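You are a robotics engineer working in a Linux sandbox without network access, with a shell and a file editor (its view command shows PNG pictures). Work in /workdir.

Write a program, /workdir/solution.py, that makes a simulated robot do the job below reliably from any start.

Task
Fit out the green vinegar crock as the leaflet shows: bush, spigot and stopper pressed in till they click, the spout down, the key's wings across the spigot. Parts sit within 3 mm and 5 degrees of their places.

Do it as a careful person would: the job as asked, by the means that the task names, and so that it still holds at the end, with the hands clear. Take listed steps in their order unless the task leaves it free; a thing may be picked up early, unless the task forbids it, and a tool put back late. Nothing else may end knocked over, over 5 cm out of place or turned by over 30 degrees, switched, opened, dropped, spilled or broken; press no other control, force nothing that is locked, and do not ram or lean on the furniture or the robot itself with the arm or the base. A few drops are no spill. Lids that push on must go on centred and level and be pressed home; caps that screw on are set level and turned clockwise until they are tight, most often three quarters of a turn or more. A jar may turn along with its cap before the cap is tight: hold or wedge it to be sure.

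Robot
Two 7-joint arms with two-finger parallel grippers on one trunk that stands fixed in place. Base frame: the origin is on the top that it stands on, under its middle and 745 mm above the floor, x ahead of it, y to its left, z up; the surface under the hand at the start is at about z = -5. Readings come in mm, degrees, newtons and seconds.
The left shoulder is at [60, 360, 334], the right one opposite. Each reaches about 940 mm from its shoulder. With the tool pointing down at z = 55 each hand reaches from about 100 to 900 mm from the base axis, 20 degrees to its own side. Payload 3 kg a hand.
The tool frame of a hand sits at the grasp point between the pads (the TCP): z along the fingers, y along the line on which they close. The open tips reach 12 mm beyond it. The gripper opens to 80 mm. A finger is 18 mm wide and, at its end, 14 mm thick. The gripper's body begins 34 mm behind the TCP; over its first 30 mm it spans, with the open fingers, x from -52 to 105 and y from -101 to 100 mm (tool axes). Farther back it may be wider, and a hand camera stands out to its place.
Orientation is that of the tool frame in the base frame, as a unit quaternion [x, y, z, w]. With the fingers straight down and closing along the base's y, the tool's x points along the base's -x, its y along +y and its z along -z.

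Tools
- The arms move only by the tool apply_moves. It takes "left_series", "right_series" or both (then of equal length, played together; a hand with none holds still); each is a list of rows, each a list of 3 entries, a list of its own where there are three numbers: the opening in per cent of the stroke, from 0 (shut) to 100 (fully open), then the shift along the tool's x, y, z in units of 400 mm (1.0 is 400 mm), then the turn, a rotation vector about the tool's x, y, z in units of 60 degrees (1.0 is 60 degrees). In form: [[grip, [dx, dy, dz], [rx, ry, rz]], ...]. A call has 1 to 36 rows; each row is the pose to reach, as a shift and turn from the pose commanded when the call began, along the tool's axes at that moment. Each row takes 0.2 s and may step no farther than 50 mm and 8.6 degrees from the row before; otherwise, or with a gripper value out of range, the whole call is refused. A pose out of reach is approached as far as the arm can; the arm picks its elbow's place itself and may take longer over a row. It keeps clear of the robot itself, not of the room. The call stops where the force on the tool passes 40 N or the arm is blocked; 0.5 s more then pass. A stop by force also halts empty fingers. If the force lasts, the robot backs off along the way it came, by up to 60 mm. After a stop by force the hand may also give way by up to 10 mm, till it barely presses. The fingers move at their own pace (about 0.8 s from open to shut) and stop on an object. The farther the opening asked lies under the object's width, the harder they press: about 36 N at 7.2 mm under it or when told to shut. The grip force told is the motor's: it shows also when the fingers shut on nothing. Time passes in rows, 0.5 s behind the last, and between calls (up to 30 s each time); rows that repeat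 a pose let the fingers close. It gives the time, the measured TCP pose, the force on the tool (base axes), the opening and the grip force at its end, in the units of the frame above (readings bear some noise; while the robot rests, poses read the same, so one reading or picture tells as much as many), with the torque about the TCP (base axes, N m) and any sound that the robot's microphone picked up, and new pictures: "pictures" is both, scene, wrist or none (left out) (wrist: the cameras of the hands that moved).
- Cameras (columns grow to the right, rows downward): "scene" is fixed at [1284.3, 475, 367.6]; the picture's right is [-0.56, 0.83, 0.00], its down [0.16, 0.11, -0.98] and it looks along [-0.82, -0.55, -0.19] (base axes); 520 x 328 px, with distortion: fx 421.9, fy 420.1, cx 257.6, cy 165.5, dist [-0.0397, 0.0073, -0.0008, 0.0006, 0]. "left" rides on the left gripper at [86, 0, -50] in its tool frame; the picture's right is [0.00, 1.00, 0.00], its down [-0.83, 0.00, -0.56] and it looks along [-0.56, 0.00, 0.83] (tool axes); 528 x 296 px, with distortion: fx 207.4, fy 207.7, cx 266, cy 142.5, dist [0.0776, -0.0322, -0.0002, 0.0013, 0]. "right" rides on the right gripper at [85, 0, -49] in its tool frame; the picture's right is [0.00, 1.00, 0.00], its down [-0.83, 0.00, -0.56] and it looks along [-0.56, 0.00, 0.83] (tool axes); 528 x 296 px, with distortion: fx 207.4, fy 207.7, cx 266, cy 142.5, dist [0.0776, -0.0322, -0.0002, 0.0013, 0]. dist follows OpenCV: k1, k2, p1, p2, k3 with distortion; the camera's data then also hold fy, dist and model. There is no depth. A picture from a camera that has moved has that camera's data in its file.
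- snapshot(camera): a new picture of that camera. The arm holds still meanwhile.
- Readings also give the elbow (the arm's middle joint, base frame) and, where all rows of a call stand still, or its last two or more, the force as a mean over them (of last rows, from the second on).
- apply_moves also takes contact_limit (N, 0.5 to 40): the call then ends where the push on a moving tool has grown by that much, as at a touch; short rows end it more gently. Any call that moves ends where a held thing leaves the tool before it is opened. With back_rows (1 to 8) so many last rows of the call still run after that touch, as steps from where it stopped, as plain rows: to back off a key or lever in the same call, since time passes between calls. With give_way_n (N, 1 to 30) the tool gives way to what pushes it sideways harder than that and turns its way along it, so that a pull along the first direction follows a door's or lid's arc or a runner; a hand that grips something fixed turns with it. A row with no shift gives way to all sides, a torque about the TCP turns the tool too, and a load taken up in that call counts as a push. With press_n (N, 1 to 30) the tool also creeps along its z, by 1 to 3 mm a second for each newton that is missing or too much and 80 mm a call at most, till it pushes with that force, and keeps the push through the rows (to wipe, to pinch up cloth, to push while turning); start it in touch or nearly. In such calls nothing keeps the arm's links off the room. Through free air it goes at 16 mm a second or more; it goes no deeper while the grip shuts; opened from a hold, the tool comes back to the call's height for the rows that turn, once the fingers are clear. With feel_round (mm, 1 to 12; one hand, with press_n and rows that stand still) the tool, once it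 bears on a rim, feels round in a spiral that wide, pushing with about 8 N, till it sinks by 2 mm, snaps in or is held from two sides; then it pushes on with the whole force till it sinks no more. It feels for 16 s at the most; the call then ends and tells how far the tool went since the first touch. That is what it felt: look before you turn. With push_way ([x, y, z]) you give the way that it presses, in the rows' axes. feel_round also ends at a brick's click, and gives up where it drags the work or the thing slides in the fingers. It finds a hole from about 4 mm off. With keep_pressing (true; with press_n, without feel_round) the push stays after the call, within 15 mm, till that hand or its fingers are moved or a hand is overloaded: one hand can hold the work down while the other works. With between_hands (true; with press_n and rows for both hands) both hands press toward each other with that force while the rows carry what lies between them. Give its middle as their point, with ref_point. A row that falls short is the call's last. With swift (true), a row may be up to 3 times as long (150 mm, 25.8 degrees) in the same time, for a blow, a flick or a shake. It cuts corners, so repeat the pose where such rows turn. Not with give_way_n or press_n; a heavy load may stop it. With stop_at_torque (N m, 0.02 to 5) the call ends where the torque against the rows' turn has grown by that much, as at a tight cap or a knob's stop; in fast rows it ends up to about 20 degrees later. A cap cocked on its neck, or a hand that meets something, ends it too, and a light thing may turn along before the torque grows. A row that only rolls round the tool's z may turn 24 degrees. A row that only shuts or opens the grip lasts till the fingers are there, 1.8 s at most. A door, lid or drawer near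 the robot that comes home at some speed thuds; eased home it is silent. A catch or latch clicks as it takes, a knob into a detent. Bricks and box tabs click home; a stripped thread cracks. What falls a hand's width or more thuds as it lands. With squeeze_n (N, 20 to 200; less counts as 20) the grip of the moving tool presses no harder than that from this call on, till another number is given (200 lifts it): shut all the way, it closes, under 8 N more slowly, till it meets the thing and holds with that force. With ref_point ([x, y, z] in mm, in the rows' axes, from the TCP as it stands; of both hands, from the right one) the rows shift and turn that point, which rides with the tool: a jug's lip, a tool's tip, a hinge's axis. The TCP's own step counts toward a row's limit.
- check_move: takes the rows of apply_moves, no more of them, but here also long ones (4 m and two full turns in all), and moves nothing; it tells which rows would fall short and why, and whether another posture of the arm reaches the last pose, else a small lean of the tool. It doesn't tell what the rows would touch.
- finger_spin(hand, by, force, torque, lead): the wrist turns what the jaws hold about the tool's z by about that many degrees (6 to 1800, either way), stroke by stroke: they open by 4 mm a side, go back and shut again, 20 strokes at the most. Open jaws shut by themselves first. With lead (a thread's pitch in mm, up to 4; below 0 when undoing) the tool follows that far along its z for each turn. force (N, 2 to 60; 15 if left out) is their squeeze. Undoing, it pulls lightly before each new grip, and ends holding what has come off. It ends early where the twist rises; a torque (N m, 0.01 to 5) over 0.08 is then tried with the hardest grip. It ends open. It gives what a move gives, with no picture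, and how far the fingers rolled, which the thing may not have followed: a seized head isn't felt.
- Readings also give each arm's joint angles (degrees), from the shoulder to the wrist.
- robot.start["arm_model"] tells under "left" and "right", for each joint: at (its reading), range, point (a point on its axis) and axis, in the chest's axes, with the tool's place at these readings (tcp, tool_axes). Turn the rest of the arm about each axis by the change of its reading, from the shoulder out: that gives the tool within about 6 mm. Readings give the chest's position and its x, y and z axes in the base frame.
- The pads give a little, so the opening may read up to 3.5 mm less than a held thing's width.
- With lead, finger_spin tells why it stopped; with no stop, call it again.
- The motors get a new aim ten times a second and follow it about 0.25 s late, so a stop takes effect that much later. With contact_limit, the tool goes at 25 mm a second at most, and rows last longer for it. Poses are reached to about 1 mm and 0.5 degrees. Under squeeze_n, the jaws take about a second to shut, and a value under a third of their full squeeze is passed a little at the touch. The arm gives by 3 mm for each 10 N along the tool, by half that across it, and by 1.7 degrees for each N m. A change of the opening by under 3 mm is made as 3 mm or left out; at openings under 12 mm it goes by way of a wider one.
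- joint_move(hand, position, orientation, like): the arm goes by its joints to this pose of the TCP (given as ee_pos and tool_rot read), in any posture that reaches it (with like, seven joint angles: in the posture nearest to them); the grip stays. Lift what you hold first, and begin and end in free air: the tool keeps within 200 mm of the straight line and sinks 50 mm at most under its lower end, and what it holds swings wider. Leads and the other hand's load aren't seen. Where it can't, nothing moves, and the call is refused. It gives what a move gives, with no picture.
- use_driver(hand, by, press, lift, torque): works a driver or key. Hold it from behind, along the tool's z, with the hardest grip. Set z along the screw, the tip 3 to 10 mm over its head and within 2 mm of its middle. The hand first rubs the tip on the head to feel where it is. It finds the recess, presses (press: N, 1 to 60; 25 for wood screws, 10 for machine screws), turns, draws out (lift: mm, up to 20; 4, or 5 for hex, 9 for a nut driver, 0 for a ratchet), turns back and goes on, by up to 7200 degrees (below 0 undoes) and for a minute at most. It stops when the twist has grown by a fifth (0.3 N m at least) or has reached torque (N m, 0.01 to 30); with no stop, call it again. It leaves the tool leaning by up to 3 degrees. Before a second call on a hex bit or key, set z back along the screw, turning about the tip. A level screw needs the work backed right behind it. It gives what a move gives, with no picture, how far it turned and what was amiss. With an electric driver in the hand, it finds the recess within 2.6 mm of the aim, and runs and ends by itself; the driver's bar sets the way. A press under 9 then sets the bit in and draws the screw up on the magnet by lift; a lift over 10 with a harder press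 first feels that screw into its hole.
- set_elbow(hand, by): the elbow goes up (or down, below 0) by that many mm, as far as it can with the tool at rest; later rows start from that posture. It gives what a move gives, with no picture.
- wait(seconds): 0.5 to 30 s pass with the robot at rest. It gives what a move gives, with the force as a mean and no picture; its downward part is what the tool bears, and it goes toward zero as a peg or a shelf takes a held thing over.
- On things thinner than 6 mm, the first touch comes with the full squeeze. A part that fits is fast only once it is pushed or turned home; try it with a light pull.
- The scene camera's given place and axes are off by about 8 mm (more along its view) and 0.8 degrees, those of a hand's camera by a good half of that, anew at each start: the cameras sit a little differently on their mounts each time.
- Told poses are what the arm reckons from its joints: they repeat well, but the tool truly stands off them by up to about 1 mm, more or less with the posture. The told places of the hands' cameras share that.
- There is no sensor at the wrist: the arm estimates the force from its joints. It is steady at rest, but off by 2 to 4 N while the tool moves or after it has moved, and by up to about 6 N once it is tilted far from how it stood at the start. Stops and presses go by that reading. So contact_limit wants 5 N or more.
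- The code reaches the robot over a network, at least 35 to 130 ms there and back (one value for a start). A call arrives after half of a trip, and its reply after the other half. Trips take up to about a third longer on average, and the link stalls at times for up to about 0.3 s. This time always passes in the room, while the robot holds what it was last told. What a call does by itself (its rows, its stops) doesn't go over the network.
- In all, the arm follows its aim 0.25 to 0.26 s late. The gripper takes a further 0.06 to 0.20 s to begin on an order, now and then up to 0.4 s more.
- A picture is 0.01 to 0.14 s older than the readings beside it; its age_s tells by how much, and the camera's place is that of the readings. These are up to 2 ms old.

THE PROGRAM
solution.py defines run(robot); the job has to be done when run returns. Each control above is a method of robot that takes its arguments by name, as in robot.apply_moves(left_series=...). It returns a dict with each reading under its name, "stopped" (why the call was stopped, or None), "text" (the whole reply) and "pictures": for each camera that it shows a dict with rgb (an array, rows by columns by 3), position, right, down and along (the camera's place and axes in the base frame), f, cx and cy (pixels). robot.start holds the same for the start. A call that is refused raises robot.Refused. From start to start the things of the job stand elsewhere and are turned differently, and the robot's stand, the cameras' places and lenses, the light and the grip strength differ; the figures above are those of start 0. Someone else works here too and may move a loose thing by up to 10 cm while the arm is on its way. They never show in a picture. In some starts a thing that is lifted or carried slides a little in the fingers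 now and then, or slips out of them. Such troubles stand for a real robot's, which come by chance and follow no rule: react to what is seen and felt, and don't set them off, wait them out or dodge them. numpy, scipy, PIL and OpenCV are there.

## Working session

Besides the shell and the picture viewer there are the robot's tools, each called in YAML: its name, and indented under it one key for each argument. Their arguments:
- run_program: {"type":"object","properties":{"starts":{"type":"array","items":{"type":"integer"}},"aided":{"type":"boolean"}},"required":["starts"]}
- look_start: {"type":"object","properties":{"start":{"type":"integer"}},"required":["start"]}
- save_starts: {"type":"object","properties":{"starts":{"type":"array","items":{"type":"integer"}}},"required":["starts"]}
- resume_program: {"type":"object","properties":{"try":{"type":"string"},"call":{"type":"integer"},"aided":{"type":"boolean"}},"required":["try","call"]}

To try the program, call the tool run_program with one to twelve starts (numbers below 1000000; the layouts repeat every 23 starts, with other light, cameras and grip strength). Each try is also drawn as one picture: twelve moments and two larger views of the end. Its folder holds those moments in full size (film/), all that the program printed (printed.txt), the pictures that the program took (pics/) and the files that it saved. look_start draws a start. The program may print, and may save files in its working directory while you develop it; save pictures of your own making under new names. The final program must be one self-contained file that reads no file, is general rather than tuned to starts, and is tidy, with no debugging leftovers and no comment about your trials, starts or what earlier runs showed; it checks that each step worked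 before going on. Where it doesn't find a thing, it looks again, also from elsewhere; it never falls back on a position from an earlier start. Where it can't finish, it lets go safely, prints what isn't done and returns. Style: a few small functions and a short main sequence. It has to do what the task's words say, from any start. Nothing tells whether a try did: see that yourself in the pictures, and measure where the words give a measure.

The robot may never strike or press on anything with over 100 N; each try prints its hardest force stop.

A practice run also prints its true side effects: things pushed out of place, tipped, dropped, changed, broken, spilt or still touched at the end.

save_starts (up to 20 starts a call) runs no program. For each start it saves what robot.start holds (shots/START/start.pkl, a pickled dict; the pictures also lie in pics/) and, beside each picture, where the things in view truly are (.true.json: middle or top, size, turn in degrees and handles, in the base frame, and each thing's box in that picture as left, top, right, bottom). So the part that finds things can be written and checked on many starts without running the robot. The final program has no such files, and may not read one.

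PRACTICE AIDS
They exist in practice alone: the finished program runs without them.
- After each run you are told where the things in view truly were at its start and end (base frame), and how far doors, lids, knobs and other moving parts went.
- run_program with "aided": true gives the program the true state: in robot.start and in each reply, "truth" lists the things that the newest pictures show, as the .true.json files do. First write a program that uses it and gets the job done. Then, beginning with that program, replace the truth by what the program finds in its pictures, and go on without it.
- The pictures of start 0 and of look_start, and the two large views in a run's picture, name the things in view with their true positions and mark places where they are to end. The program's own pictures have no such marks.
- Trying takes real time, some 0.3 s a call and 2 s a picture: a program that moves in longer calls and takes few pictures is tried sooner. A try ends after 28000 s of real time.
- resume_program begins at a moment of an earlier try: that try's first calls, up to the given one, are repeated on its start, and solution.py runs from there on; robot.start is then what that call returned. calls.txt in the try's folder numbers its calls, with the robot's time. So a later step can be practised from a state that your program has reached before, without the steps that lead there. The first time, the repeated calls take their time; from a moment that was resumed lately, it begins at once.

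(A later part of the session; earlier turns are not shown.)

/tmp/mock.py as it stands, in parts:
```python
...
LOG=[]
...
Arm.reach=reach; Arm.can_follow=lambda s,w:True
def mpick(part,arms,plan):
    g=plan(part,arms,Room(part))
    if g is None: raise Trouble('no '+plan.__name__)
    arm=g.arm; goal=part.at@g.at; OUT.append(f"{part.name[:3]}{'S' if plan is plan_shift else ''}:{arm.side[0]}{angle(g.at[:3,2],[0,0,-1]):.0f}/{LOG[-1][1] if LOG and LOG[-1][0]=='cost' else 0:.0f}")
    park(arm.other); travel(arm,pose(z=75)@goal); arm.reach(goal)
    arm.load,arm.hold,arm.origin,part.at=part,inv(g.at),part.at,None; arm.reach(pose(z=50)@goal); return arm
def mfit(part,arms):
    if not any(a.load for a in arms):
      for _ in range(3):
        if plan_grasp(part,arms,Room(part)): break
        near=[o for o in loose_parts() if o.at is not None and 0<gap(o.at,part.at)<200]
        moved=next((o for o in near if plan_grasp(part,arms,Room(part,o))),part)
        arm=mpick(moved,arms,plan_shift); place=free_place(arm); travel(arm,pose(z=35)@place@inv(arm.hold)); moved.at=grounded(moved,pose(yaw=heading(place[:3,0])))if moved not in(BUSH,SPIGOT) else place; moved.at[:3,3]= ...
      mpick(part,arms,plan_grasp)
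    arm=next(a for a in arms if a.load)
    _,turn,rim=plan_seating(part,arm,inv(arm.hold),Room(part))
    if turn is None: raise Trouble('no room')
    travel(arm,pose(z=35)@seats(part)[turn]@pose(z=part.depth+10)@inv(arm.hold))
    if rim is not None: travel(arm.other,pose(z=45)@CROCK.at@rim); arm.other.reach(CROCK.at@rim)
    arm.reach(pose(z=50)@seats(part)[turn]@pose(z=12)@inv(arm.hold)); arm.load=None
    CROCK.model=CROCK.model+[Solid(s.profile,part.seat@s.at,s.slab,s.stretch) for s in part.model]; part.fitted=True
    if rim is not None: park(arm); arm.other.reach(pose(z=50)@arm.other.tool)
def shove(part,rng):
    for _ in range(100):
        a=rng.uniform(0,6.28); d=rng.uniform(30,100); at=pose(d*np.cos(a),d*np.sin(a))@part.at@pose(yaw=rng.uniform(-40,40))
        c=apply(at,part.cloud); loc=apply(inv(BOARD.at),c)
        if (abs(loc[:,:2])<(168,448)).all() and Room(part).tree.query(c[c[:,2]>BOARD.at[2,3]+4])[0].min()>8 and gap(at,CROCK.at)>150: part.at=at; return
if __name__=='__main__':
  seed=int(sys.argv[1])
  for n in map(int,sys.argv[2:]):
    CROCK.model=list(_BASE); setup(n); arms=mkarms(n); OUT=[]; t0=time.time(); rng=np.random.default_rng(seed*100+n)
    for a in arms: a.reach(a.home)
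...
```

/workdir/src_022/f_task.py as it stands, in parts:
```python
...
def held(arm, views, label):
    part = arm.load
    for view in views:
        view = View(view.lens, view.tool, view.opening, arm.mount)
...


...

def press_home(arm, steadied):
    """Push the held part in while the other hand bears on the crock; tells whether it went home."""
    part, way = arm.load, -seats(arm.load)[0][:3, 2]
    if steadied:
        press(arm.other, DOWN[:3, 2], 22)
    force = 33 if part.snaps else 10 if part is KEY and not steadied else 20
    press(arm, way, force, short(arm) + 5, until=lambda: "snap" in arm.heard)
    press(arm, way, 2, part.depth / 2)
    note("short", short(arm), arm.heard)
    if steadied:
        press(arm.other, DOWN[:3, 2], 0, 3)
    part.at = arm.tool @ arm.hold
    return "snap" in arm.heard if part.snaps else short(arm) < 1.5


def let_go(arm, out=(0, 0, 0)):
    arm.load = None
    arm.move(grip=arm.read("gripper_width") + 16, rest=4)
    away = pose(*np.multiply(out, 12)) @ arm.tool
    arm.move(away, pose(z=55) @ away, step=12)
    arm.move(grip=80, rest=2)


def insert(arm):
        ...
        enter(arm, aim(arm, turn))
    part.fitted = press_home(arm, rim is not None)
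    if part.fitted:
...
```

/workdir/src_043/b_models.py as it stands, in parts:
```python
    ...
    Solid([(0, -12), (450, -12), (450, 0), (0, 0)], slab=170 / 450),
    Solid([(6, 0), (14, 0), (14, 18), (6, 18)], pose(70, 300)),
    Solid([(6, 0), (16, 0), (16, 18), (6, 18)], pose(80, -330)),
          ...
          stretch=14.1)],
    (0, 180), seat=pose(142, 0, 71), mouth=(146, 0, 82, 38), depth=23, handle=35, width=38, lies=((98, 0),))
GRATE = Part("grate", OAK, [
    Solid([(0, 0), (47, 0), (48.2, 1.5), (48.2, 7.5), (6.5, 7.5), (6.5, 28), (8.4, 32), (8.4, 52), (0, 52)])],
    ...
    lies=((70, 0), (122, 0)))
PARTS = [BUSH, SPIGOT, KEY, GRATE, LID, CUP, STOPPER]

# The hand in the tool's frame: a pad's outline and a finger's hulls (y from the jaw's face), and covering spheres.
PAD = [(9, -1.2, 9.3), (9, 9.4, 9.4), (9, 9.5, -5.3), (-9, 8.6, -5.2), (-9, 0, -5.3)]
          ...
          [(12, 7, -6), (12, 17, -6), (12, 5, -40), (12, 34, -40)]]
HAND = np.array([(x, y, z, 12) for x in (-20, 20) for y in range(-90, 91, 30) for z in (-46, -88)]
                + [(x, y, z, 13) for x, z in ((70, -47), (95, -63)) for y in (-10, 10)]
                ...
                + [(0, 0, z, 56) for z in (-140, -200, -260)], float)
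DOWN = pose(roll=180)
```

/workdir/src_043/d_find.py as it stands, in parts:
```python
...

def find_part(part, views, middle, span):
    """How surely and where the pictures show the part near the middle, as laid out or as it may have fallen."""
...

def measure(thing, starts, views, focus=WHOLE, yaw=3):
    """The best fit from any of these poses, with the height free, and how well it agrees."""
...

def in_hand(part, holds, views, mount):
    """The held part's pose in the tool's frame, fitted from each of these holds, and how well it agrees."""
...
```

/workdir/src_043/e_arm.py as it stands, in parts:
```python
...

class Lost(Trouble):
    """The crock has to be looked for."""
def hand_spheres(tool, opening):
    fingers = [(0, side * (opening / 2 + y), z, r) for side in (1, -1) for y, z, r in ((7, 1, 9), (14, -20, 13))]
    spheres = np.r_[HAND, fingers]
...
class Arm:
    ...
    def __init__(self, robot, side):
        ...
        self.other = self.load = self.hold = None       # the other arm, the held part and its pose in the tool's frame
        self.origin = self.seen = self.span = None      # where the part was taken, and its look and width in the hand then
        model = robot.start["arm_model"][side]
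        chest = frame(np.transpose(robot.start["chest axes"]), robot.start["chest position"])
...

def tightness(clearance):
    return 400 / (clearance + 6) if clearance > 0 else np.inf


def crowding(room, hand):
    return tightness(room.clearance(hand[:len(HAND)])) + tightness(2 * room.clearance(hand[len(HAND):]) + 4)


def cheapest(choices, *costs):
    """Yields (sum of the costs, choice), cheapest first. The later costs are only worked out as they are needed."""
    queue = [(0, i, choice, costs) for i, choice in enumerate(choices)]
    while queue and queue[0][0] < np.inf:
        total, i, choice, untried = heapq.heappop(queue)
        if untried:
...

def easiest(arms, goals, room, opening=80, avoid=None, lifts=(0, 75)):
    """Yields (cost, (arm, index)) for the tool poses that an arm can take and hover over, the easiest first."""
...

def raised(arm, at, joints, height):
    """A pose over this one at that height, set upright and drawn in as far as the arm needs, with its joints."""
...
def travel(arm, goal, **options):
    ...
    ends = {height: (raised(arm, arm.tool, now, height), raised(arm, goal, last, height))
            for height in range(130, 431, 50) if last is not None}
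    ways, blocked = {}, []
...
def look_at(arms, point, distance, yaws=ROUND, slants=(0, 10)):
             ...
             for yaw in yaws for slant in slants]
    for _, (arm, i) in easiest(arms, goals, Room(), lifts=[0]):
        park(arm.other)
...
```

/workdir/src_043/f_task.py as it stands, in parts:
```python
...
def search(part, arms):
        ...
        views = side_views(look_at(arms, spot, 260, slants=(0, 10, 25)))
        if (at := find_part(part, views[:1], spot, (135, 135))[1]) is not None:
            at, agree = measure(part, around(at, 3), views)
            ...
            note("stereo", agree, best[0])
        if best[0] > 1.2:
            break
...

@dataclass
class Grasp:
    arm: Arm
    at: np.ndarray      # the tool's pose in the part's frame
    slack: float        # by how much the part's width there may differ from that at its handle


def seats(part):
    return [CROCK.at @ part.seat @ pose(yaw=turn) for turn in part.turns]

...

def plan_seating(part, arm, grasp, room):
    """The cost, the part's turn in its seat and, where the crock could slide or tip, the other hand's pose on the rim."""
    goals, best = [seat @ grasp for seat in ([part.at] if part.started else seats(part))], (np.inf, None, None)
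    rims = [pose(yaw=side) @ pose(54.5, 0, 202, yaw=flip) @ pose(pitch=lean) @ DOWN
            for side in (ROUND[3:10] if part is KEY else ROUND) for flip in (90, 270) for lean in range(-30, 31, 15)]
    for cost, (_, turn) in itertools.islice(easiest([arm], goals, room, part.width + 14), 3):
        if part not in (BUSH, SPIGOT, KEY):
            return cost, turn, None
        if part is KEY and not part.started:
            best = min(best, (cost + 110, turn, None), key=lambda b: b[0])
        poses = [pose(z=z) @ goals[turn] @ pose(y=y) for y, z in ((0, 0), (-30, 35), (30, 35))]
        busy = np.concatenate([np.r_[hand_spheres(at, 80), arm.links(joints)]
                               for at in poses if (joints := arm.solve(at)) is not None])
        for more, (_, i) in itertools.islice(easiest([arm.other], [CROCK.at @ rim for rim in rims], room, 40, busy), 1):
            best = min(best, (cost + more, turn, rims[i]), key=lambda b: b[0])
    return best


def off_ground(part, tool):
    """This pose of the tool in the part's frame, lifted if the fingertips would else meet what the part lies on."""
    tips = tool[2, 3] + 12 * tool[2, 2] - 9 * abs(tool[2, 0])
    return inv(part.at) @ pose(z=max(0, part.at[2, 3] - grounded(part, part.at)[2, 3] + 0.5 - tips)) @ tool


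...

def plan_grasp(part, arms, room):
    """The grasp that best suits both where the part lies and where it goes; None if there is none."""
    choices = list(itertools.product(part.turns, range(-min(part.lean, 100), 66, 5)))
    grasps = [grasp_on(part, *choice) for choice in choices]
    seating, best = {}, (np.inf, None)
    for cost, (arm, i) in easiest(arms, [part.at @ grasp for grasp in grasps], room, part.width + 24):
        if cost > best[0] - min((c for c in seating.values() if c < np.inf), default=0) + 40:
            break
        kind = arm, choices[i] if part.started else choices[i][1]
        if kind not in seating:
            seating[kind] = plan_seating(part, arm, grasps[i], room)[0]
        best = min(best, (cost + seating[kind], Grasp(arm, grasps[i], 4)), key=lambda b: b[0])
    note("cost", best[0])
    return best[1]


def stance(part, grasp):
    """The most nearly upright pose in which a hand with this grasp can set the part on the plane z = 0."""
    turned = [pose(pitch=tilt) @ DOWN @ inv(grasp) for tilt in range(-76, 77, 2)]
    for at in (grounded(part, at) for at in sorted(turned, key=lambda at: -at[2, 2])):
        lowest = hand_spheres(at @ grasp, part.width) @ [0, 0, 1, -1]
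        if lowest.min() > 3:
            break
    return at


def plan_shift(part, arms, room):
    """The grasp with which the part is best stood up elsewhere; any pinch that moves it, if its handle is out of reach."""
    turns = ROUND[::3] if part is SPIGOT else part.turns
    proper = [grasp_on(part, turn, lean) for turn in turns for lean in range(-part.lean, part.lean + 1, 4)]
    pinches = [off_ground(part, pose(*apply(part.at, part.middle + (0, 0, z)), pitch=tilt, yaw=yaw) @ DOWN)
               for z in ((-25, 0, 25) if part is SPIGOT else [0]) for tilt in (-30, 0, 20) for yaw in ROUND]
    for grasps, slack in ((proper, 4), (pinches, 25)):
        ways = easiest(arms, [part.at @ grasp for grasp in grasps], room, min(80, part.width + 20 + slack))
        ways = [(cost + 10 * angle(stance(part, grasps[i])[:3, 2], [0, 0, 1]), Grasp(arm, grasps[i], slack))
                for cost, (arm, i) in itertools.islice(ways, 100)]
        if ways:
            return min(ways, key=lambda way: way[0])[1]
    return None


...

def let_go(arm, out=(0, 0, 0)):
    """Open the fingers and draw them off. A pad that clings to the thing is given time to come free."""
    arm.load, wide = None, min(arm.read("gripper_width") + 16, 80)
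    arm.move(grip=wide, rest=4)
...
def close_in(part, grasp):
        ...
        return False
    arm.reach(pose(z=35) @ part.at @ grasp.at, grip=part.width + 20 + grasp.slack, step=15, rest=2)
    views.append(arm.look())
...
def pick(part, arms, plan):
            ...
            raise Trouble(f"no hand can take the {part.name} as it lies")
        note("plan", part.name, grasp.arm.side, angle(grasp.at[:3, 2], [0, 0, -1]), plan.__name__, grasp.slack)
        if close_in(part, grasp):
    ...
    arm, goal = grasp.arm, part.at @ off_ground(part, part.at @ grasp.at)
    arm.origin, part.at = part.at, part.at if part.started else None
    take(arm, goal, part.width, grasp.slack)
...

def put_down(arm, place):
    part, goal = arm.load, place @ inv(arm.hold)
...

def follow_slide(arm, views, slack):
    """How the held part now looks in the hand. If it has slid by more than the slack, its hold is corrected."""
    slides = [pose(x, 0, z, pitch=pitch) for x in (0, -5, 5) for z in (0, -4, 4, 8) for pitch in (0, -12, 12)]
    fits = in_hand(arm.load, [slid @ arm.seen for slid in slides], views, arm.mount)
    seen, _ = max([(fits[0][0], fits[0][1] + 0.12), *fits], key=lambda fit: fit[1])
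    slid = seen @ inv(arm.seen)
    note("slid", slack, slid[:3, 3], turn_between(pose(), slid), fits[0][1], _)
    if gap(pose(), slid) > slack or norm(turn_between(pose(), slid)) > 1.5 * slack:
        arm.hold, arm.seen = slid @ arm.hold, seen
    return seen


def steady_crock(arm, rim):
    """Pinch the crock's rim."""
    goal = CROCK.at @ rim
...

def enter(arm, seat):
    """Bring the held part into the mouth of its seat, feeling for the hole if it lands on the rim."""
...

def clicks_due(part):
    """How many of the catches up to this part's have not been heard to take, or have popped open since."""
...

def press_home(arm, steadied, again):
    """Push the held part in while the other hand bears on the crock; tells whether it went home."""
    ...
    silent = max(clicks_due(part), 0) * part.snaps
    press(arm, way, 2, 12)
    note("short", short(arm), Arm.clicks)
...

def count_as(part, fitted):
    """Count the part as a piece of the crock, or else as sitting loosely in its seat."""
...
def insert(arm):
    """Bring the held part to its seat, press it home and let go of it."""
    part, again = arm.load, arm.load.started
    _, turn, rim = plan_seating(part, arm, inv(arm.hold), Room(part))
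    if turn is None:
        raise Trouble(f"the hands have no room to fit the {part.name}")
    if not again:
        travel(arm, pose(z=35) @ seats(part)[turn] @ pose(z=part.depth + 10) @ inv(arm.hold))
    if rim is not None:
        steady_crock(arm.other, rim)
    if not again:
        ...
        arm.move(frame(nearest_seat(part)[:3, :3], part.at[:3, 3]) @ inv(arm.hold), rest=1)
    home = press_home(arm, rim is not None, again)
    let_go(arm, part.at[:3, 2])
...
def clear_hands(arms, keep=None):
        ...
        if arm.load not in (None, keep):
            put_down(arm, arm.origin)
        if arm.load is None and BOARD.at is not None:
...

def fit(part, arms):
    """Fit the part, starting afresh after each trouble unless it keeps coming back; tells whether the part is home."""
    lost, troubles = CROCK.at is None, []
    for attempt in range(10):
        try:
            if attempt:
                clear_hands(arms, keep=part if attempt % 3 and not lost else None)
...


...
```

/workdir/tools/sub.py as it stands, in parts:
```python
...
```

```bash
cd /workdir && cat > /tmp/e3.py <<'EOF'
import sys; sys.path.insert(0,'/workdir/tools')
from sub import *
# ---- models
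swap('b_models','    Solid([(6, 0), (14, 0), (14, 18), (6, 18)], pose(70, 300)),','CROCK = ','''    Solid([(6, 0), (15, 0), (15, 18), (6, 18)], pose(80, 310)),
    Solid([(6, 0), (16, 0), (16, 18), (6, 18)], pose(80, -330)),
    Solid([(0, 0), (17, 0), (17, 22), (0, 22)], pose(48, -200), slab=0.25),
    Solid([(0, 0), (13, 0), (13, 6), (0, 6)], pose(66, -200), slab=0.3),
    Solid([(0, 0), (11.5, 0), (11.5, 33), (0, 33)], pose(32, 210), slab=0.45),
    Solid([(0, 0), (11.5, 0), (11.5, 19), (0, 19)], pose(75, 210), slab=1)])
''')
sub('b_models','HAND = np.array(','''FINGER_SPHERES = [(3, 7, 3, 9), (-3, 7, 3, 9), (0, 9, -7, 12), (0, 15, -21, 14)]
HAND = np.array(''')
# ---- arm
sub('e_arm','[(0, side * (opening / 2 + y), z, r) for side in (1, -1) for y, z, r in ((7, 1, 9), (14, -20, 13))]',
    '[(x, side * (opening / 2 + y), z, r) for side in (1, -1) for x, y, z, r in FINGER_SPHERES]')
swap('e_arm','def tightness(','def cheapest(','''def tightness(clearance):
    return 400 / (clearance + 4) if clearance > 0 else np.inf


def crowding(room, hand):
    """The cost of the hand's nearness to things. Only its fingers may come close to the ground."""
    body, fingers = hand[:len(HAND)], hand[len(HAND):]
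    if room.clearance(fingers) < -2:
        return np.inf
    return tightness(room.clearance(body) - 5) + tightness((room.tree.query(fingers[:, :3])[0] - fingers[:, 3]).min())


''')
swap('e_arm','def easiest(','def raised(','''def easiest(arms, goals, room, openings=80, avoid=None, hover=(0, 0, 75)):
    """Yields (cost, (arm, index)) for the tool poses that an arm can take and hover over, the easiest first."""
    openings = np.broadcast_to(openings, len(goals))
    rough = [crowding(room, hand_spheres(goal, opening)) + angle(goal[:3, 2], [0, 0, -1]) / 2
             if goal[2, 2] < -0.2 else np.inf for goal, opening in zip(goals, openings)]

    def posture(arm, i):
        costs = []
        for goal in (goals[i], pose(*hover) @ goals[i]):
            if (joints := arm.solve(goal)) is None:
                return np.inf
            links = arm.links(joints)
            body = np.r_[links[8:], hand_spheres(goal, openings[i])]
            others = np.r_[links[:3], arm.other.parked if avoid is None else avoid]
            costs.append(arm.strain(joints) + tightness(room.clearance(body[:-2 * len(FINGER_SPHERES)]) - 5)
                         + tightness((apart(body, others) - 20) / 3))
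        return max(costs)

    return cheapest(itertools.product(arms, range(len(goals))),
                    lambda arm, i: rough[i] + abs(goals[i][1, 3] - arm.shoulder[1]) / 30,
                    lambda arm, i: arm.wariness(goals[i]), posture)


''')
sub('e_arm','Room(), lifts=[0])','Room(), hover=(0, 0, 0))')
sub('e_arm','range(130, 431, 50)','range(80, 431, 50)')
EOF
python3 /tmp/e3.py; grep -h "^# slid" runs/032*/log.txt runs/043*/log.txt | python3 -c "
import sys
last=None;R=[]
for l in sys.stdin:
    w=l.split(); a,b=float(w[-2]),float(w[-1]); best=a if abs(b-a-.12)<.015 else b
    if w[2]=='3.5': last=best
    else: R.append((round(best/last,2),best))
print(sorted(R)[:16], len(R))"
```

```text
[(0.23, 0.13), (0.36, 0.17), (0.49, 0.34), (0.64, 0.45), (0.71, 0.48), (0.72, 0.41), (0.73, 0.59), (0.78, 0.4), (0.8, 0.49), (0.82, 0.51), (0.82, 0.61), (0.82, 0.63), (0.83, 0.48), (0.84, 0.69), (0.85, 0.45), (0.85, 0.45)] 117
```

```bash
cd /workdir && cat > /tmp/e4.py <<'EOF'
import sys; sys.path.insert(0,'/workdir/tools')
from sub import *
swap('f_task','@dataclass\nclass Grasp','def seats(','''@dataclass
class Grasp:
    arm: Arm
    at: np.ndarray          # the tool's pose in the part's frame
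    width: float            # the part's width between the pads
    proper: bool = True     # whether it is square on the handle


''')
swap('f_task','def plan_seating(','def off_ground(','''def plan_seating(part, arm, grasp, room):
    """The cost, the part's turn in its seat and, where the crock could slide or tip, the other hand's pose on the rim.

    Where the hands have no room for that, the part is only set in loosely, to be pressed home with a better grasp.
    """
    goals, best = [seat @ grasp for seat in ([part.at] if part.started else seats(part))], (np.inf, None, None)
    rims = [pose(yaw=side) @ pose(54.5, 0, 202, yaw=flip) @ pose(pitch=lean) @ DOWN
            for side in (ROUND[3:10] if part is KEY else ROUND) for flip in (90, 270) for lean in range(-30, 31, 15)]
    hover = (0, 0, 75) if part.started else (0, 0, 45) + seats(part)[0][:3, 2] * (part.depth + 10)
    for cost, (_, turn) in itertools.islice(easiest([arm], goals, room, part.width + PLAY, hover=hover), 3):
        if part not in TAP:
            return cost, turn, None
        if not part.started:
            best = min(best, (cost + (130 if part is KEY else 230), turn, None), key=lambda b: b[0])
        poses = [pose(z=z) @ goals[turn] @ pose(y=y) for y, z in ((0, 0), (-30, 35), (30, 35))]
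        busy = np.concatenate([np.r_[hand_spheres(at, 80), arm.links(joints)]
                               for at in poses if (joints := arm.solve(at)) is not None])
        for more, (_, i) in itertools.islice(easiest([arm.other], [CROCK.at @ rim for rim in rims], room, 40, busy), 1):
            best = min(best, (cost + more, turn, rims[i]), key=lambda b: b[0])
    return best


''')
swap('f_task','def plan_grasp(','def let_go(','''def plan_grasp(part, arms, room):
    """The grasp that best suits both where the part lies and where it goes; None if there is none."""
    choices = list(itertools.product(part.turns, range(-min(part.lean, 100), 66, 5)))
    grasps = [grasp_on(part, *choice) for choice in choices]
    seating, best = {}, (np.inf, None)
    for cost, (arm, i) in easiest(arms, [part.at @ grasp for grasp in grasps], room, part.width + PLAY):
        if cost > best[0] - min((c for c in seating.values() if c < np.inf), default=0) + 40:
            break
        kind = arm, choices[i] if part.started else choices[i][1]
        if kind not in seating:
            seating[kind] = plan_seating(part, arm, grasps[i], room)[0]
        best = min(best, (cost + seating[kind], Grasp(arm, grasps[i], part.width)), key=lambda b: b[0])
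    note("cost", best[0])
    return best[1]


def can_stand(part, grasp):
    """Whether a hand with this grasp can stand the part upright."""
    if not grasp or not grasp.proper or part in (KEY, CUP):
        return False
    tool = grounded(part, pose()) @ grasp.at
    return tool[2, 2] < -0.22 and (hand_spheres(tool, part.width) @ [0, 0, 1, -1]).min() > 7


def pinch(part, tool):
    """This pose of the tool in the part's frame, centred on what lies between the pads, and the width of that."""
    grasp = off_ground(part, tool)
    x, y, z = apply(inv(grasp), part.cloud).T
    between = y[np.maximum(abs(x), z) < max(12, np.maximum(abs(x), z).min() + 3)]
    return grasp @ pose(y=between.min() + np.ptp(between) / 2), np.ptp(between)


def plan_shift(part, arms, room):
    """The grasp with which the part is best stood up elsewhere, or else any that moves it."""
    turns = ROUND[::3] if part is SPIGOT else part.turns
    grasps = [(grasp_on(part, turn, lean), part.width, True)
              for turn in turns for lean in range(-part.lean, part.lean + 1, 4)]
    grasps += [(*pinch(part, pose(*apply(part.at, [0, 0, z]), pitch=tilt, yaw=yaw) @ DOWN), False)
               for z in np.linspace(part.cloud[:, 2].min() + 5, part.cloud[:, 2].max() - 5, 4)
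               for tilt in (-35, 0, 20) for yaw in heading(part.at[:3, 2]) + np.array(ROUND)]
    grasps = [grasp for grasp in grasps if 6 < grasp[1] < 80 - PLAY]
    ways = easiest(arms, [part.at @ grasp[0] for grasp in grasps], room, [grasp[1] + PLAY for grasp in grasps])
    best = (np.inf, None)
    for cost, (arm, i) in itertools.takewhile(lambda way: way[0] < best[0], ways):
        grasp = Grasp(arm, *grasps[i])
        cost += (0 if can_stand(part, grasp) else 120) + (0 if grasp.proper else grasp.width)
        best = min(best, (cost, grasp), key=lambda b: b[0])
    return best[1]


def free_place(arm):
    """Where to put the held part, upright or as it lay: with much room round it and easy to take from there."""
    part, arms, room = arm.load, [arm, arm.other], Room()
    resting = grounded(part, pose() if can_stand(part, arm.grasp) else arm.origin)
    spots = [apply(BOARD.at, [(x, side * y, 0) for x in range(-105, 106, 30) for y in range(110, 381, 30)])
             for side in (1, -1)]
    spots = [spot for half in spots for spot in half[room.tree.query(half + (0, 0, 40))[0].argsort()[-20:]]]
    places, kinds = [pose(*spot, yaw=yaw) @ resting for spot in spots for yaw in ROUND], {}
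    for _, (_, i) in easiest([arm], [place @ inv(arm.hold) for place in places], room, 100):
        kinds.setdefault((i < len(places) / 2, i % len(ROUND)), places[i])
    for suits in (plan_grasp, lambda *given: can_stand(part, plan_shift(*given)), plan_shift):
        for place in kinds.values():
            part.at = place
            suitable, part.at = suits(part, arms, room), None
            if suitable:
                return place
    raise Trouble(f"there is no room to put the {part.name} down")


def way_out(arm):
    """Poses that lift the held part, after drawing it out from under the crock's belly or tap if it lies there."""
    room = Room(BOARD, *PARTS)
    body = np.r_[hand_spheres(arm.tool, arm.span), np.insert(apply(arm.origin, arm.load.cloud[::10]), 3, 0, 1)]
    shifts = sorted(itertools.product(range(-60, 61, 15), repeat=2), key=norm)
    shift = next((shift for shift in shifts
                  if all(room.clearance(body + (*shift, z, 0)) > 6 for z in range(15, 120, 8))), (0, 0))
    return [pose(*step) @ arm.tool for step in ((0, 0, 12), (*shift, 15), (*shift, 50))]


# ---------------------------------------------------------------- handling

def take(arm, goal, width, slack=4):
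    """Come down on the goal and shut the fingers on something that wide."""
    if arm.move(pose(z=25) @ goal, goal, grip=max(width + PLAY, 26), step=3, contact_limit=8):
        if gap(arm.tool, goal) > 4:
            arm.missed.append(goal)
            raise Trouble(f"the {arm.side} hand met something on its way down")
        arm.move(pose(z=1) @ arm.tool, rest=1)
    arm.move(grip=0, rest=5, squeeze_n=60)
    arm.span = arm.read("gripper_width")
    if arm.span < 5 or abs(arm.span - width) > slack:
        raise Trouble(f"the {arm.side} hand did not get a proper grip")
    arm.tare()


''')
sub('f_task','''    arm.load, wide = None, min(arm.read("gripper_width") + 16, 80)''','''    arm.load, wide = None, arm.grip or min(arm.read("gripper_width") + PLAY, 80)''')
sub('f_task','grip=part.width + 20 + grasp.slack, step=15','grip=min(grasp.width + 24, 80), step=15')
sub('f_task','plan.__name__, grasp.slack)','plan.__name__, grasp.width, grasp.proper)')
swap('f_task','    arm.origin, part.at = part.at, part.at if part.started else None','def put_down(','''    arm.grasp, arm.origin, part.at = grasp, part.at, part.at if part.started else None
    take(arm, goal, grasp.width, 4 if grasp.proper else 40)
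    arm.load, arm.hold = part, pose(y=-(inv(arm.tool) @ goal)[1, 3]) @ inv(arm.tool) @ arm.origin
    if not part.started:
        arm.seen = arm.hold
        arm.seen, arm.clarity = follow_slide(arm, [arm.look()], 3.5)
        arm.reach(*way_out(arm), step=12)
    return arm


''')
swap('f_task','def follow_slide(','def steady_crock(','''def follow_slide(arm, views, slack):
    """How the held part now looks in the hand, and how clearly. A slide of more than the slack corrects its hold."""
    pitches = (0,) if arm.load in (BUSH, SPIGOT) else (0, -12, 12)
    slides = [pose(x, 0, z, pitch=pitch) for x in (0, -5, 5) for z in (0, -4, 4, 8) for pitch in pitches]
    fits = in_hand(arm.load, [slid @ arm.seen for slid in slides], views, arm.mount, max(pitches) / 4)
    seen, agree = max(fits, key=lambda fit: fit[1] + 0.12 * (fit is fits[0]))
    slid = seen @ inv(arm.seen)
    note("slid", slack, slid[:3, 3], turn_between(pose(), slid), fits[0][1], agree)
    if gap(pose(), slid) > slack or norm(turn_between(pose(), slid)) > 1.5 * slack:
        arm.hold, arm.seen = slid @ arm.hold, seen
    return seen, agree


''')
swap('d_find','def in_hand(',None,'''def in_hand(part, holds, views, mount, pitch):
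    """The held part's pose in the tool's frame, fitted from each of these holds, and how well it agrees."""
    last = views[-1]
    views = [View({**last.lens, "rgb": view.lens["rgb"]}, last.tool, last.opening, mount) for view in views]
    fits = [refine(part, last.tool @ hold, views, [2, 0.3, 2, 0.3, pitch, 1], last.tool) for hold in holds]
    return [(inv(last.tool) @ at, agree) for at, agree in fits]


''')
sub('b_models','PARTS = [BUSH, SPIGOT, KEY, GRATE, LID, CUP, STOPPER]\n','PARTS = [BUSH, SPIGOT, KEY, GRATE, LID, CUP, STOPPER]\nTAP = [BUSH, SPIGOT, KEY]       # pressing these in would slide or tip the crock\n')
sub('b_models','DOWN = pose(roll=180)\n','DOWN = pose(roll=180)\nPLAY = 13       # how much wider than a thing the fingers open to pass it\n')
EOF
python3 /tmp/e4.py; sed -n '/^def steady_crock/,/^def press(/p' src/f_task.py | tail -4
```

```text
    take(arm, blend(goal, at @ rim, 0.5), 11)


def press(arm, way, force, limit, until=lambda: False):
```

```bash
cd /workdir && cat > /tmp/e5.py <<'EOF'
import sys; sys.path.insert(0,'/workdir/tools')
from sub import *
sub('f_task','def take(arm, goal, width, slack=4):','def take(arm, goal, width, slack=4, play=PLAY):')
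sub('f_task','grip=max(width + PLAY, 26)','grip=width + play')
sub('f_task','take(arm, blend(goal, at @ rim, 0.5), 11)','take(arm, blend(goal, at @ rim, 0.5), 11, play=29)')
swap('f_task','def enter(','def clicks_due(','''def withdraw(arm):
    """Draw the held part back from its seat and give up this attempt."""
    part = arm.load
    back = pose(*seats(part)[0][:3, 2] * (part.depth + 10 - short(arm))) @ arm.tool
    arm.move(back, pose(z=35) @ back, step=6)
    raise Trouble(f"the {part.name} did not go into its hole")


def enter(arm, seat):
    """Bring the held part into the mouth of its seat, feeling for the hole if it lands on the rim."""
    part, goal, way = arm.load, seat @ inv(arm.hold), -seat[:3, 2]
    arm.reach(pose(*-way * (part.depth + 5)) @ goal, step=12, within=0.8)
    check(part, "before", at=arm.tool @ arm.hold, look=arm)
    arm.tare()
    arm.move(pose(*way * 3) @ goal, step=2.5, contact_limit=7)
    note("short", short(arm))
    if short(arm) > part.depth - 7:
        press(arm, way, 10, 6)
    if short(arm) > part.depth - 5:
        arm.move(rest=8, press_n=8, feel_round=4, push_way=(way @ goal[:3, :3]).tolist())
        press(arm, way, 10, 6)
    if short(arm) > part.depth - 5:
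        withdraw(arm)


''')
swap('f_task','def press_home(','def count_as(','''def press_home(arm, steadied):
    """Push the held part in, firmly if the crock is steady; tells whether it bore the push in its seat."""
    part, way = arm.load, -seats(arm.load)[0][:3, 2]
    force = 8 if part in TAP and not steadied else 33 if part.snaps else 20
    if steadied:
        press(arm.other, DOWN[:3, 2], 22, 8)
    bore = press(arm, way, force, short(arm) + 7, lambda: part.snaps and clicks_due(part) < 1)
    unheard = max(clicks_due(part), 0) * part.snaps
    clicked = part.snaps and not unheard
    press(arm, way, 2, 12 * (bore or clicked))
    note("short", short(arm), Arm.clicks)
    if steadied:
        press(arm.other, DOWN[:3, 2], 0, 3)
    if not (part.started or clicked or bore and short(arm) < part.depth / 2):
        withdraw(arm)
    if part.started and bore and short(arm) < 1.5:      # what bears the whole force in its seat has clicked unheard
        Arm.clicks += unheard
    part.at, part.sticks = arm.tool @ arm.hold, inv(CROCK.at) @ arm.tool @ arm.hold
    return clicked or bore and short(arm) < 1.5


''')
sub('f_task','''    part, again = arm.load, arm.load.started
''','''    part = arm.load
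''')
sub('f_task','    if not again:\n        travel','    if not part.started:\n        travel')
sub('f_task','''    if not again:
        views, hold = side_views(arm), arm.hold
        follow_slide(arm, views, 2)
''','''    if not part.started:
        views, hold = side_views(arm), arm.hold
        if follow_slide(arm, views, 2)[1] < 0.42 * arm.clarity:
            raise Askew(f"the {part.name} sits askew in the fingers")
''')
sub('f_task','press_home(arm, rim is not None, again)','press_home(arm, rim is not None)')
sub('f_task','    raise Trouble(f"the {part.name} did not go into its hole")','    raise Askew(f"the {part.name} did not go into its hole")')
sub('e_arm','class Lost(Trouble):','''class Askew(Trouble):
    """The held part has to be put down and taken anew."""


class Lost(Trouble):''')
sub('f_task','''            put_down(arm, arm.origin)''','''            put_down(arm, free_place(arm) if arm.load.strayed else arm.origin)''')
swap('f_task','def fit(part','def next_part','''def fit(part, arms):
    """Fit the part, starting afresh after each trouble unless it keeps coming back; tells whether the part is home."""
    lost, troubles = CROCK.at is None, []
    for attempt in range(20):
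        try:
            if troubles:
                anew = lost or isinstance(troubles[-1], Askew) or len(troubles) % 3 == 0
                clear_hands(arms, keep=None if anew else part)
            if lost:
                survey(arms, attempt)
                lost = False
            if not any(arm.load for arm in arms):
                make_ready(part, arms)
                pick(part, arms, plan_grasp)
            insert(next(arm for arm in arms if arm.load))
        except (Trouble, arms[0].robot.Refused) as trouble:
            print(f"{part.name}: {trouble}")
            note("TROUBLE", trouble)
            lost = lost or isinstance(trouble, Lost)
            troubles.append(trouble)
            if list(map(str, troubles)).count(str(trouble)) > 6:
                break
        if part.fitted:
            break
    return part.fitted


''')
EOF
python3 /tmp/e5.py; sed -n '/^def insert/,/^def clear_hands/p' src/f_task.py
```

```text
def insert(arm):
    """Bring the held part to its seat, press it home and let go of it."""
    part = arm.load
    _, turn, rim = plan_seating(part, arm, inv(arm.hold), Room(part))
    if turn is None:
        raise Trouble(f"the hands have no room to fit the {part.name}")
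    if not part.started:
        travel(arm, pose(z=35) @ seats(part)[turn] @ pose(z=part.depth + 10) @ inv(arm.hold))
    if rim is not None:
        steady_crock(arm.other, rim)
    if not part.started:
        views, hold = side_views(arm), arm.hold
        if follow_slide(arm, views, 2)[1] < 0.42 * arm.clarity:
            raise Askew(f"the {part.name} sits askew in the fingers")
        if norm(turn_between(hold, arm.hold)) > 5:
            raise Trouble(f"the {part.name} has turned in the fingers")
        track_crock(views, part.mouth)
        enter(arm, seats(part)[turn])
    elif part is KEY:
        arm.move(frame(nearest_seat(part)[:3, :3], part.at[:3, 3]) @ inv(arm.hold), rest=1)
    home = press_home(arm, rim is not None)
    let_go(arm, part.at[:3, 2])
    home = home and looks_seated(part, side_views(arm))
    if rim is not None:
        park(arm)
        let_go(arm.other)
    if home and not (part.snaps and clicks_due(part) > 0):
        count_as(part, fitted=True)


def clear_hands(arms, keep=None):
```

```bash
cd /workdir && cat > /tmp/e6.py <<'EOF'
import sys; sys.path.insert(0,'/workdir/tools')
from sub import *
sub('f_task','press(arm, way, 2, 12 * (bore or clicked))','press(arm, way, 2, 12)')
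sub('f_task','def press_home(arm, steadied):','def press_home(arm, steadied, again):')
sub('f_task','if not (part.started or clicked or','if not (again or clicked or')
sub('f_task','    if part.started and bore and short(arm) < 1.5:      # what bears the whole force in its seat has clicked unheard','    if again and bore and short(arm) < 1.5:     # what again bears the whole force in its seat has clicked unheard')
sub('f_task','''    if short(arm) > part.depth - 5:
        withdraw(arm)
''','''    if short(arm) > part.depth - 5:
        withdraw(arm)
    part.at, part.sticks = arm.tool @ arm.hold, inv(CROCK.at) @ arm.tool @ arm.hold
''')
sub('f_task','''    part = arm.load
    back = pose''','''    part = arm.load
    part.at = part.sticks = None
    back = pose''')
sub('f_task','''    part = arm.load
    _, turn, rim''','''    part, again = arm.load, arm.load.started
    _, turn, rim''')
sub('f_task','    if not part.started:\n        travel','    if not again:\n        travel')
sub('f_task','    if not part.started:\n        views, hold','    if not again:\n        views, hold')
sub('f_task','press_home(arm, rim is not None)','press_home(arm, rim is not None, again)')
sub('e_arm','''        self.origin = self.seen = self.span = None      # where the part was taken, and its look and width in the hand then
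''','''        self.origin = self.grasp = self.span = None     # where and how the part was taken, and its width then
        self.seen = self.clarity = None                 # how it looks in the hand, and how clearly it showed at first
''')
swap('d_find','def find_part(','def measure(','''def find_part(part, views, middle, span, lies=()):
    """How surely and where the pictures show the part near the middle, as laid out or lying in one of these ways."""
    rests = [{BUSH: pose(z=22, pitch=90), SPIGOT: pose(z=32, pitch=90)}.get(part, pose())]
    rests += [grounded(part, pose(pitch=tilt) @ pose(yaw=turn)) for tilt, turn in lies]
    rests = [pose(z=BOARD.at[2, 3], yaw=yaw) @ rest for rest in rests
             for yaw in range(0, 360 // len(part.turns) if abs(rest[2, 2]) > 0.99 else 360, 15)]
    shifts = [(x, y, 0) for x in range(-span[0], span[0] + 1, 90) for y in range(-span[1], span[1] + 1, 90)]
    sure, at = find(part, views, rests, apply(frame(BOARD.at[:3, :3], middle), shifts)[:, :2], 60, [5, 5, 0, 0, 0, 10])
    note("find", part.name, sure)
    return sure, at


def find_strayed(part, views, middle):
    """How surely and where two pictures show a part that has moved or fallen, perhaps onto or against something."""
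    askew = list(itertools.product(range(12, 180, 16), range(0, 360 // len(part.turns), 30)))
    best = (0, None)
    for span, lies in (((135, 135), part.lies), ((0, 0), askew)):
        if best[0] > 1.45 or (at := find_part(part, views[:1], middle, span, lies)[1]) is None:
            break
        at, agree = measure(part, around(at, 3), views)
        sure, middle = agree + min(slide(part, at, view, 0)[0] for view in views), apply(at, part.middle)
        note("stereo", agree, sure)
        if sure > best[0] + 0.12:
            best = sure, at
    return best


''')
swap('f_task','''        if (at := find_part(part, views[:1], spot, (135, 135))[1]) is not None:''','        if best[0] > 1.2:','''        best = max(best, find_strayed(part, views, spot), key=lambda b: b[0])
''')
EOF
python3 /tmp/e6.py; cat > /tmp/a6.py <<'EOF'
import sys; sys.path.insert(0,'/workdir/tools')
from off import *
import time
np.set_printoptions(suppress=True,precision=1)
shape.note=lambda *a:print('  ',a[0],*np.round(a[-2 if a[0]=='stereo' else -1:],2),end='')
ims=[]
for a,b in ((532,534),(539,541),(546,548),(553,555),(602,604)):
    vs=[snap(f'043_start26:{n}') for n in (a,b)]; KEY.strayed=True; KEY.at=None; t=time.time()
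    s,at=find_strayed(KEY,vs,np.array([640,180,7.]))
    print('\n',a,round(s,2),at is not None and (apply(at,[0,0,22]),at[:3,2].round(2),at[:3,1].round(2)),round(time.time()-t))
    if at is not None: ims.append(draw(vs[0],[(KEY.model,at)],300,14))
cv2.imwrite('v/ov.png',montage(ims,5))
EOF
python3 /tmp/a6.py
```

```text
   find 1.0   stereo 0.51 0.51   find 1.53   stereo 0.83 0.83
 532 0.83 (array([661.7, 148.8,  27.5]), array([ 0.2, -1. , -0. ]), array([-0., -0.,  1.])) 8
   find 1.04   stereo 0.44 0.94   find 1.65   stereo 0.91 1.7
 539 1.7 (array([661.4, 146.9,  25.3]), array([ 0.2, -1. , -0. ]), array([-0., -0.,  1.])) 8
   find 1.52   stereo 0.59 1.13   find 1.68   stereo 0.66 1.2
 546 1.13 (array([660. , 154.9,  32. ]), array([ 0., -0.,  1.]), array([-0.2,  1. ,  0. ])) 11
   find 0.76   stereo 0.31 0.6   find 1.58   stereo 0.75 1.55
 553 1.55 (array([659.7, 150.1,  28. ]), array([ 0.2, -1. , -0. ]), array([ 0., -0.,  1.])) 11
   find 1.05   stereo 0.42 0.88   find 1.3   stereo 0.73 1.36
 602 1.36 (array([660.2, 148.5,  26.9]), array([ 0.2, -1. ,  0. ]), array([-0.,  0.,  1.])) 13
```

View /workdir/v/ov.png

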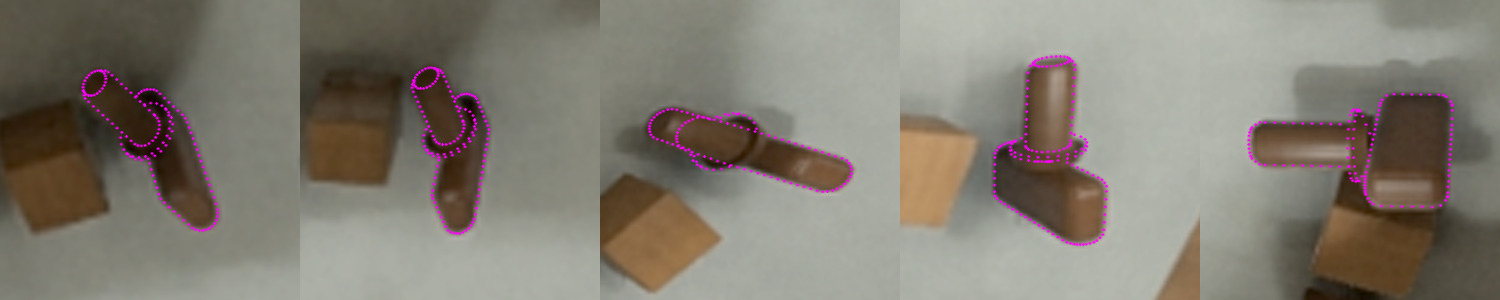

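```bash
cd /workdir && cat > /tmp/e7.py <<'EOF'
import sys; sys.path.insert(0,'/workdir/tools')
from sub import *
sub('b_models','''depth=23, handle=35, width=38, lies=((98, 0),))''','''depth=23, handle=35, width=38,
    lies=((98, 0), (90, 90)))''')
swap('f_task','def free_place(','def way_out(','''def open_places(arm, resting):
    """Roomy places where the hand can put its part down with these axes: one for each turn and side of the crock."""
    room, grasp, resting, kinds = Room(), inv(arm.hold), grounded(arm.load, resting), {}
    resting[2, 3] -= min(0, *hand_spheres(resting @ grasp, arm.span + 24)[len(HAND):] @ [0, 0, 1, -1])
    spots = [apply(BOARD.at, [(x, side * y, 0) for x in range(-105, 106, 30) for y in range(110, 381, 30)])
             for side in (1, -1)]
    spots = [spot for half in spots for spot in half[room.tree.query(half + (0, 0, 40))[0].argsort()[-20:]]]
    places = [pose(*spot, yaw=yaw) @ resting for spot in spots for yaw in ROUND]
    for _, (_, i) in easiest([arm], [place @ grasp for place in places], room, arm.span + 24):
        kinds.setdefault((i < len(places) / 2, i % len(ROUND)), places[i])
    return kinds.values()


def free_place(arm):
    """Where to put the held part so that it can be taken for its seat, or else stood up; failing that, tipped over."""
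    part, arms, room = arm.load, [arm, arm.other], Room()
    tipped = [pose(pitch=tilt) @ DOWN @ arm.hold for tilt in range(-50, 51, 20)]
    options = [(pose(), plan_grasp)] * bool(can_stand(part, arm.grasp))
    options += [(arm.origin, plan_grasp), (arm.origin, lambda *given: can_stand(part, plan_shift(*given)))]
    options += [(at, lambda *given: True) for at in sorted(tipped, key=lambda at: -at[2, 2])]
    for resting, suits in options:
        for place in open_places(arm, resting):
            part.at = place
            suitable, part.at = suits(part, arms, room), None
            if suitable:
                return place
    raise Trouble(f"there is no room to put the {part.name} down")


''')
EOF
python3 /tmp/e7.py; python3 - <<'EOF'
import sys; sys.path.insert(0,'/workdir/tools')
from sub import *
swap('/tmp/mock.py','def mpick(','def shove(','''def mpick(part,arms,plan):
    g=plan(part,arms,Room(part))
    if g is None: raise Trouble('no '+plan.__name__)
    arm=g.arm; goal=part.at@g.at; OUT.append(f"{part.name[:3]}{('S' if g.proper else 'P') if plan is plan_shift else ''}:{arm.side[0]}{angle(g.at[:3,2],[0,0,-1]):.0f}/{LOG[-1][1] if LOG and LOG[-1][0]=='cost' and plan is plan_grasp else 0:.0f}")
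    park(arm.other); travel(arm,pose(z=75)@goal); arm.reach(goal)
    arm.load,arm.hold,arm.origin,arm.grasp,arm.span=part,inv(g.at),part.at,g,g.width
    if not part.started:
        part.at=None; w=way_out(arm); arm.reach(*w)
        if gap(w[0],w[1])>5: OUT.append(f'out{gap(w[0],w[1]):.0f}')
    return arm
def mfit(part,arms):
    if not any(a.load for a in arms):
      for _ in range(3):
        if part.started or plan_grasp(part,arms,Room(part)): break
        near=[o for o in loose_parts() if o.at is not None and 0<gap(o.at,part.at)<200]
        moved=next((o for o in near if plan_grasp(part,arms,Room(part,o))),part)
        arm=mpick(moved,arms,plan_shift); place=free_place(arm); travel(arm,pose(z=35)@place@inv(arm.hold)); moved.at=place; OUT.append(f't{angle(place[:3,2],[0,0,1]):.0f}'); arm.load=None; arm.reach(pose(z=15)@arm.tool)
      mpick(part,arms,plan_grasp)
    arm=next(a for a in arms if a.load)
    _,turn,rim=plan_seating(part,arm,inv(arm.hold),Room(part))
    if turn is None: raise Trouble('no room')
    if not part.started: travel(arm,pose(z=35)@seats(part)[turn]@pose(z=part.depth+10)@inv(arm.hold)); part.at=seats(part)[turn]
    if rim is not None: travel(arm.other,pose(z=45)@CROCK.at@rim); arm.other.reach(CROCK.at@rim)
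    arm.reach(pose(z=50)@part.at@pose(z=12)@inv(arm.hold)); arm.load=None
    if rim is None and part in TAP: part.sticks=inv(CROCK.at)@part.at; OUT.append('loose'); return mfit(part,arms)
    count_as(part,True)
    if rim is not None: park(arm); arm.other.reach(pose(z=50)@arm.other.tool)
''')
sub('/tmp/mock.py',"setup(n); arms","setup(n); [setattr(p,'sticks',None) for p in PARTS]; arms")
EOF
export OMP_NUM_THREADS=1; (python3 /tmp/mock.py 0 3 15 19 1 10 0 4 5 6 7 8 9 > /tmp/mA.txt 2>&1 &) ; timeout 560 python3 /tmp/mock.py 0 2 14 17 18 11 12 > /tmp/mB.txt 2>&1; cat /tmp/mA.txt /tmp/mB.txt
```

```text
0 3  bus:r60/332 spi:l75/378 loose spi:r55/254 key:l15/263 loose key:r30/259 gra:l5/199 lid:l5/82 cup:r10/89 sto:l10/124 66s
0 15  bus:r60/320 spi:l75/377 loose spi:r45/232 key:l15/255 loose key:r35/236 gra:l0/151 lid:l5/80 cup:r5/88 sto:l10/124 78s
0 19  bus:r60/326 spi:r65/269 keyP:l0/0 t0 key:l15/258 loose key:r30/232 gra:l20/279 lid:l0/69 cup:l15/151 sto:l25/153 104s
0 1  cupS:r0/0 t0 bus:r60/328 spi:l75/373 loose spi:r55/254 key:l15/250 loose key:r30/257 gra:r0/109 lid:l5/84 cup:r5/86 sto:l25/148 87s
0 10  bus:r45/363 spi:r60/341 key:r5/259 loose key:r35/325 gra:r0/113 lid:r0/89 cup:r0/72 sto:l10/153 76s
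0 0  bus:r45/334 spi:r65/308 key:l15/251 loose key:r35/255 gra:l10/189 lid:l5/87 cup:r5/79 sto:l10/170 73s
0 2  cupS:r0/0 t0 cupS:r12/0 t0 bus:r60/326 spi:l80/399 loose spi:r45/240 key:l10/268 loose key:r30/248 gra:r25/209 lid:l0/76 cup:r5/83 sto:l40/181 108s
0 14  bus:r45/365 spi:r80/399 loose spi:r60/310 key:r15/262 loose key:r35/327 gra:r5/120 lid:r0/88 cup:r0/72 sto:r10/115 95s
0 17  bus:r45/356 spi:r60/339 key:r15/278 loose key:r35/311 gra:r5/122 lid:r0/100 cup:r5/81 sto:r20/129 86s
0 18  bus:r45/334 spi:r60/290 key:r15/258 loose key:r35/254 gra:r15/169 lid:r0/93 cup:r10/91 sto:r30/163 79s
0 11  bus:r40/357 spi:r70/325 key:l10/259 loose key:r30/232 gra:l10/172 lid:l0/89 cup:l0/101 sto:l10/120 55s
0 12  bus:r60/325 spi:r65/325 key:l15/253 loose key:r35/241 gra:l0/142 lid:l0/82 cup:r10/102 sto:r30/166 73s
```

```bash
cd /workdir && cat > /tmp/e8.py <<'EOF'
import sys; sys.path.insert(0,'/workdir/tools')
from sub import *
swap('f_task','def free_place(','def way_out(','''def free_place(arm):
    """Where to put the held part so that it and the part now due can be taken for their seats.

    Failing that, a place from which it can be stood up will do, and failing that it is tipped over.
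    """
    part, arms = arm.load, [arm, arm.other]

    def ready():
        return all(plan_grasp(one, arms, Room(one)) for one in {part, loose_parts()[0]})

    def standable():
        return can_stand(part, plan_shift(part, arms, Room(part)))

    tipped = sorted((pose(pitch=tilt) @ DOWN @ arm.hold for tilt in range(-50, 51, 20)), key=lambda at: -at[2, 2])
    options = [(pose(), ready)] if can_stand(part, arm.grasp) else []
    for resting, suits in options + [(arm.origin, ready), (arm.origin, standable)] + [(at, None) for at in tipped]:
        for place in open_places(arm, resting):
            part.at = place
            suitable, part.at = suits is None or suits(), None
            if suitable:
                return place
    raise Trouble(f"there is no room to put the {part.name} down")


''')
EOF
python3 /tmp/e8.py; cat > /tmp/a7.py <<'EOF'
import sys; sys.path.insert(0,'/workdir/tools')
from off import *
np.set_printoptions(suppress=True,precision=1)
for n in range(23):
    setup(n); out=[]
    for p in PARTS:
        if p.at is None: continue
        room=Room(p); best=-9
        for t in p.turns:
            for lean in (range(-20,21,10) if p not in (BUSH,SPIGOT) else [-60]):
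                f=hand_spheres(p.at@grasp_on(p,t,lean),p.width+PLAY)[len(HAND):]
                best=max(best,(room.tree.query(f[:,:3])[0]-f[:,3]).min())
        if best<9: out.append((p.name,round(best,1),(inv(BOARD.at)@p.at)[:2,3]))
        p.at=None
    if out: print(n,out)
EOF
python3 /tmp/a7.py; cat /tmp/mA.txt | tail -6; grep -n "^25[0-9] \|^27[0-9] \|^28[0-2] " runs/043_start42/log.txt | grep -E "snapshot|contact" | cut -c1-130; python3 /tmp/ov.py 043_start42:257 043_start42:254
```

```text
0 [('spigot', np.float64(8.6), array([ 45.6, 210.4]))]
3 [('spigot', np.float64(8.8), array([ 46.5, 209.1]))]
4 [('spigot', np.float64(8.7), array([ 46.4, 210.3]))]
5 [('key', np.float64(8.6), array([ 41.6, 280.2]))]
8 [('spigot', np.float64(8.9), array([ 44.9, 210. ])), ('key', np.float64(8.8), array([ 43.6, 294.9]))]
9 [('spigot', np.float64(8.7), array([ 47.8, 209.8]))]
11 [('spigot', np.float64(8.9), array([ 45.3, 210. ]))]
14 [('spigot', np.float64(5.6), array([ 47.9, 209.2]))]
15 [('spigot', np.float64(9.0), array([ 43.1, 210.7]))]
17 [('spigot', np.float64(8.7), array([ 43.9, 211. ]))]
19 [('spigot', np.float64(8.8), array([ 44.9, 210.8])), ('key', np.float64(-3.5), array([ 41.7, 255.3]))]
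0 3  bus:r60/332 spi:l75/378 loose spi:r55/254 key:l15/263 loose key:r30/259 gra:l5/199 lid:l5/82 cup:r10/89 sto:l10/124 66s
0 15  bus:r60/320 spi:l75/377 loose spi:r45/232 key:l15/255 loose key:r35/236 gra:l0/151 lid:l5/80 cup:r5/88 sto:l10/124 78s
0 19  bus:r60/326 spi:r65/269 keyP:l0/0 t0 key:l15/258 loose key:r30/232 gra:l20/279 lid:l0/69 cup:l15/151 sto:l25/153 104s
0 1  cupS:r0/0 t0 bus:r60/328 spi:l75/373 loose spi:r55/254 key:l15/250 loose key:r30/257 gra:r0/109 lid:l5/84 cup:r5/86 sto:l25/148 87s
0 10  bus:r45/363 spi:r60/341 key:r5/259 loose key:r35/325 gra:r0/113 lid:r0/89 cup:r0/72 sto:l10/153 76s
0 0  bus:r45/334 spi:r65/308 key:l15/251 loose key:r35/255 gra:l10/189 lid:l5/87 cup:r5/79 sto:l10/170 73s
350:252 snapshot left {'camera': 'left'} 
352:254 snapshot left {'camera': 'left'} 
357:257 snapshot left {'camera': 'left'} 
360:258 apply_moves left {'contact_limit': 8} t=496.8 p=[671.9, 127.4, 52.2] F=[-1.1, 1.1, -1.3] w=61.9/0.2 q=[11, 41, 10, 106, -8
375:270 snapshot left {'camera': 'left'} 
377:272 snapshot left {'camera': 'left'} 
394:281 snapshot right {'camera': 'right'} 
```

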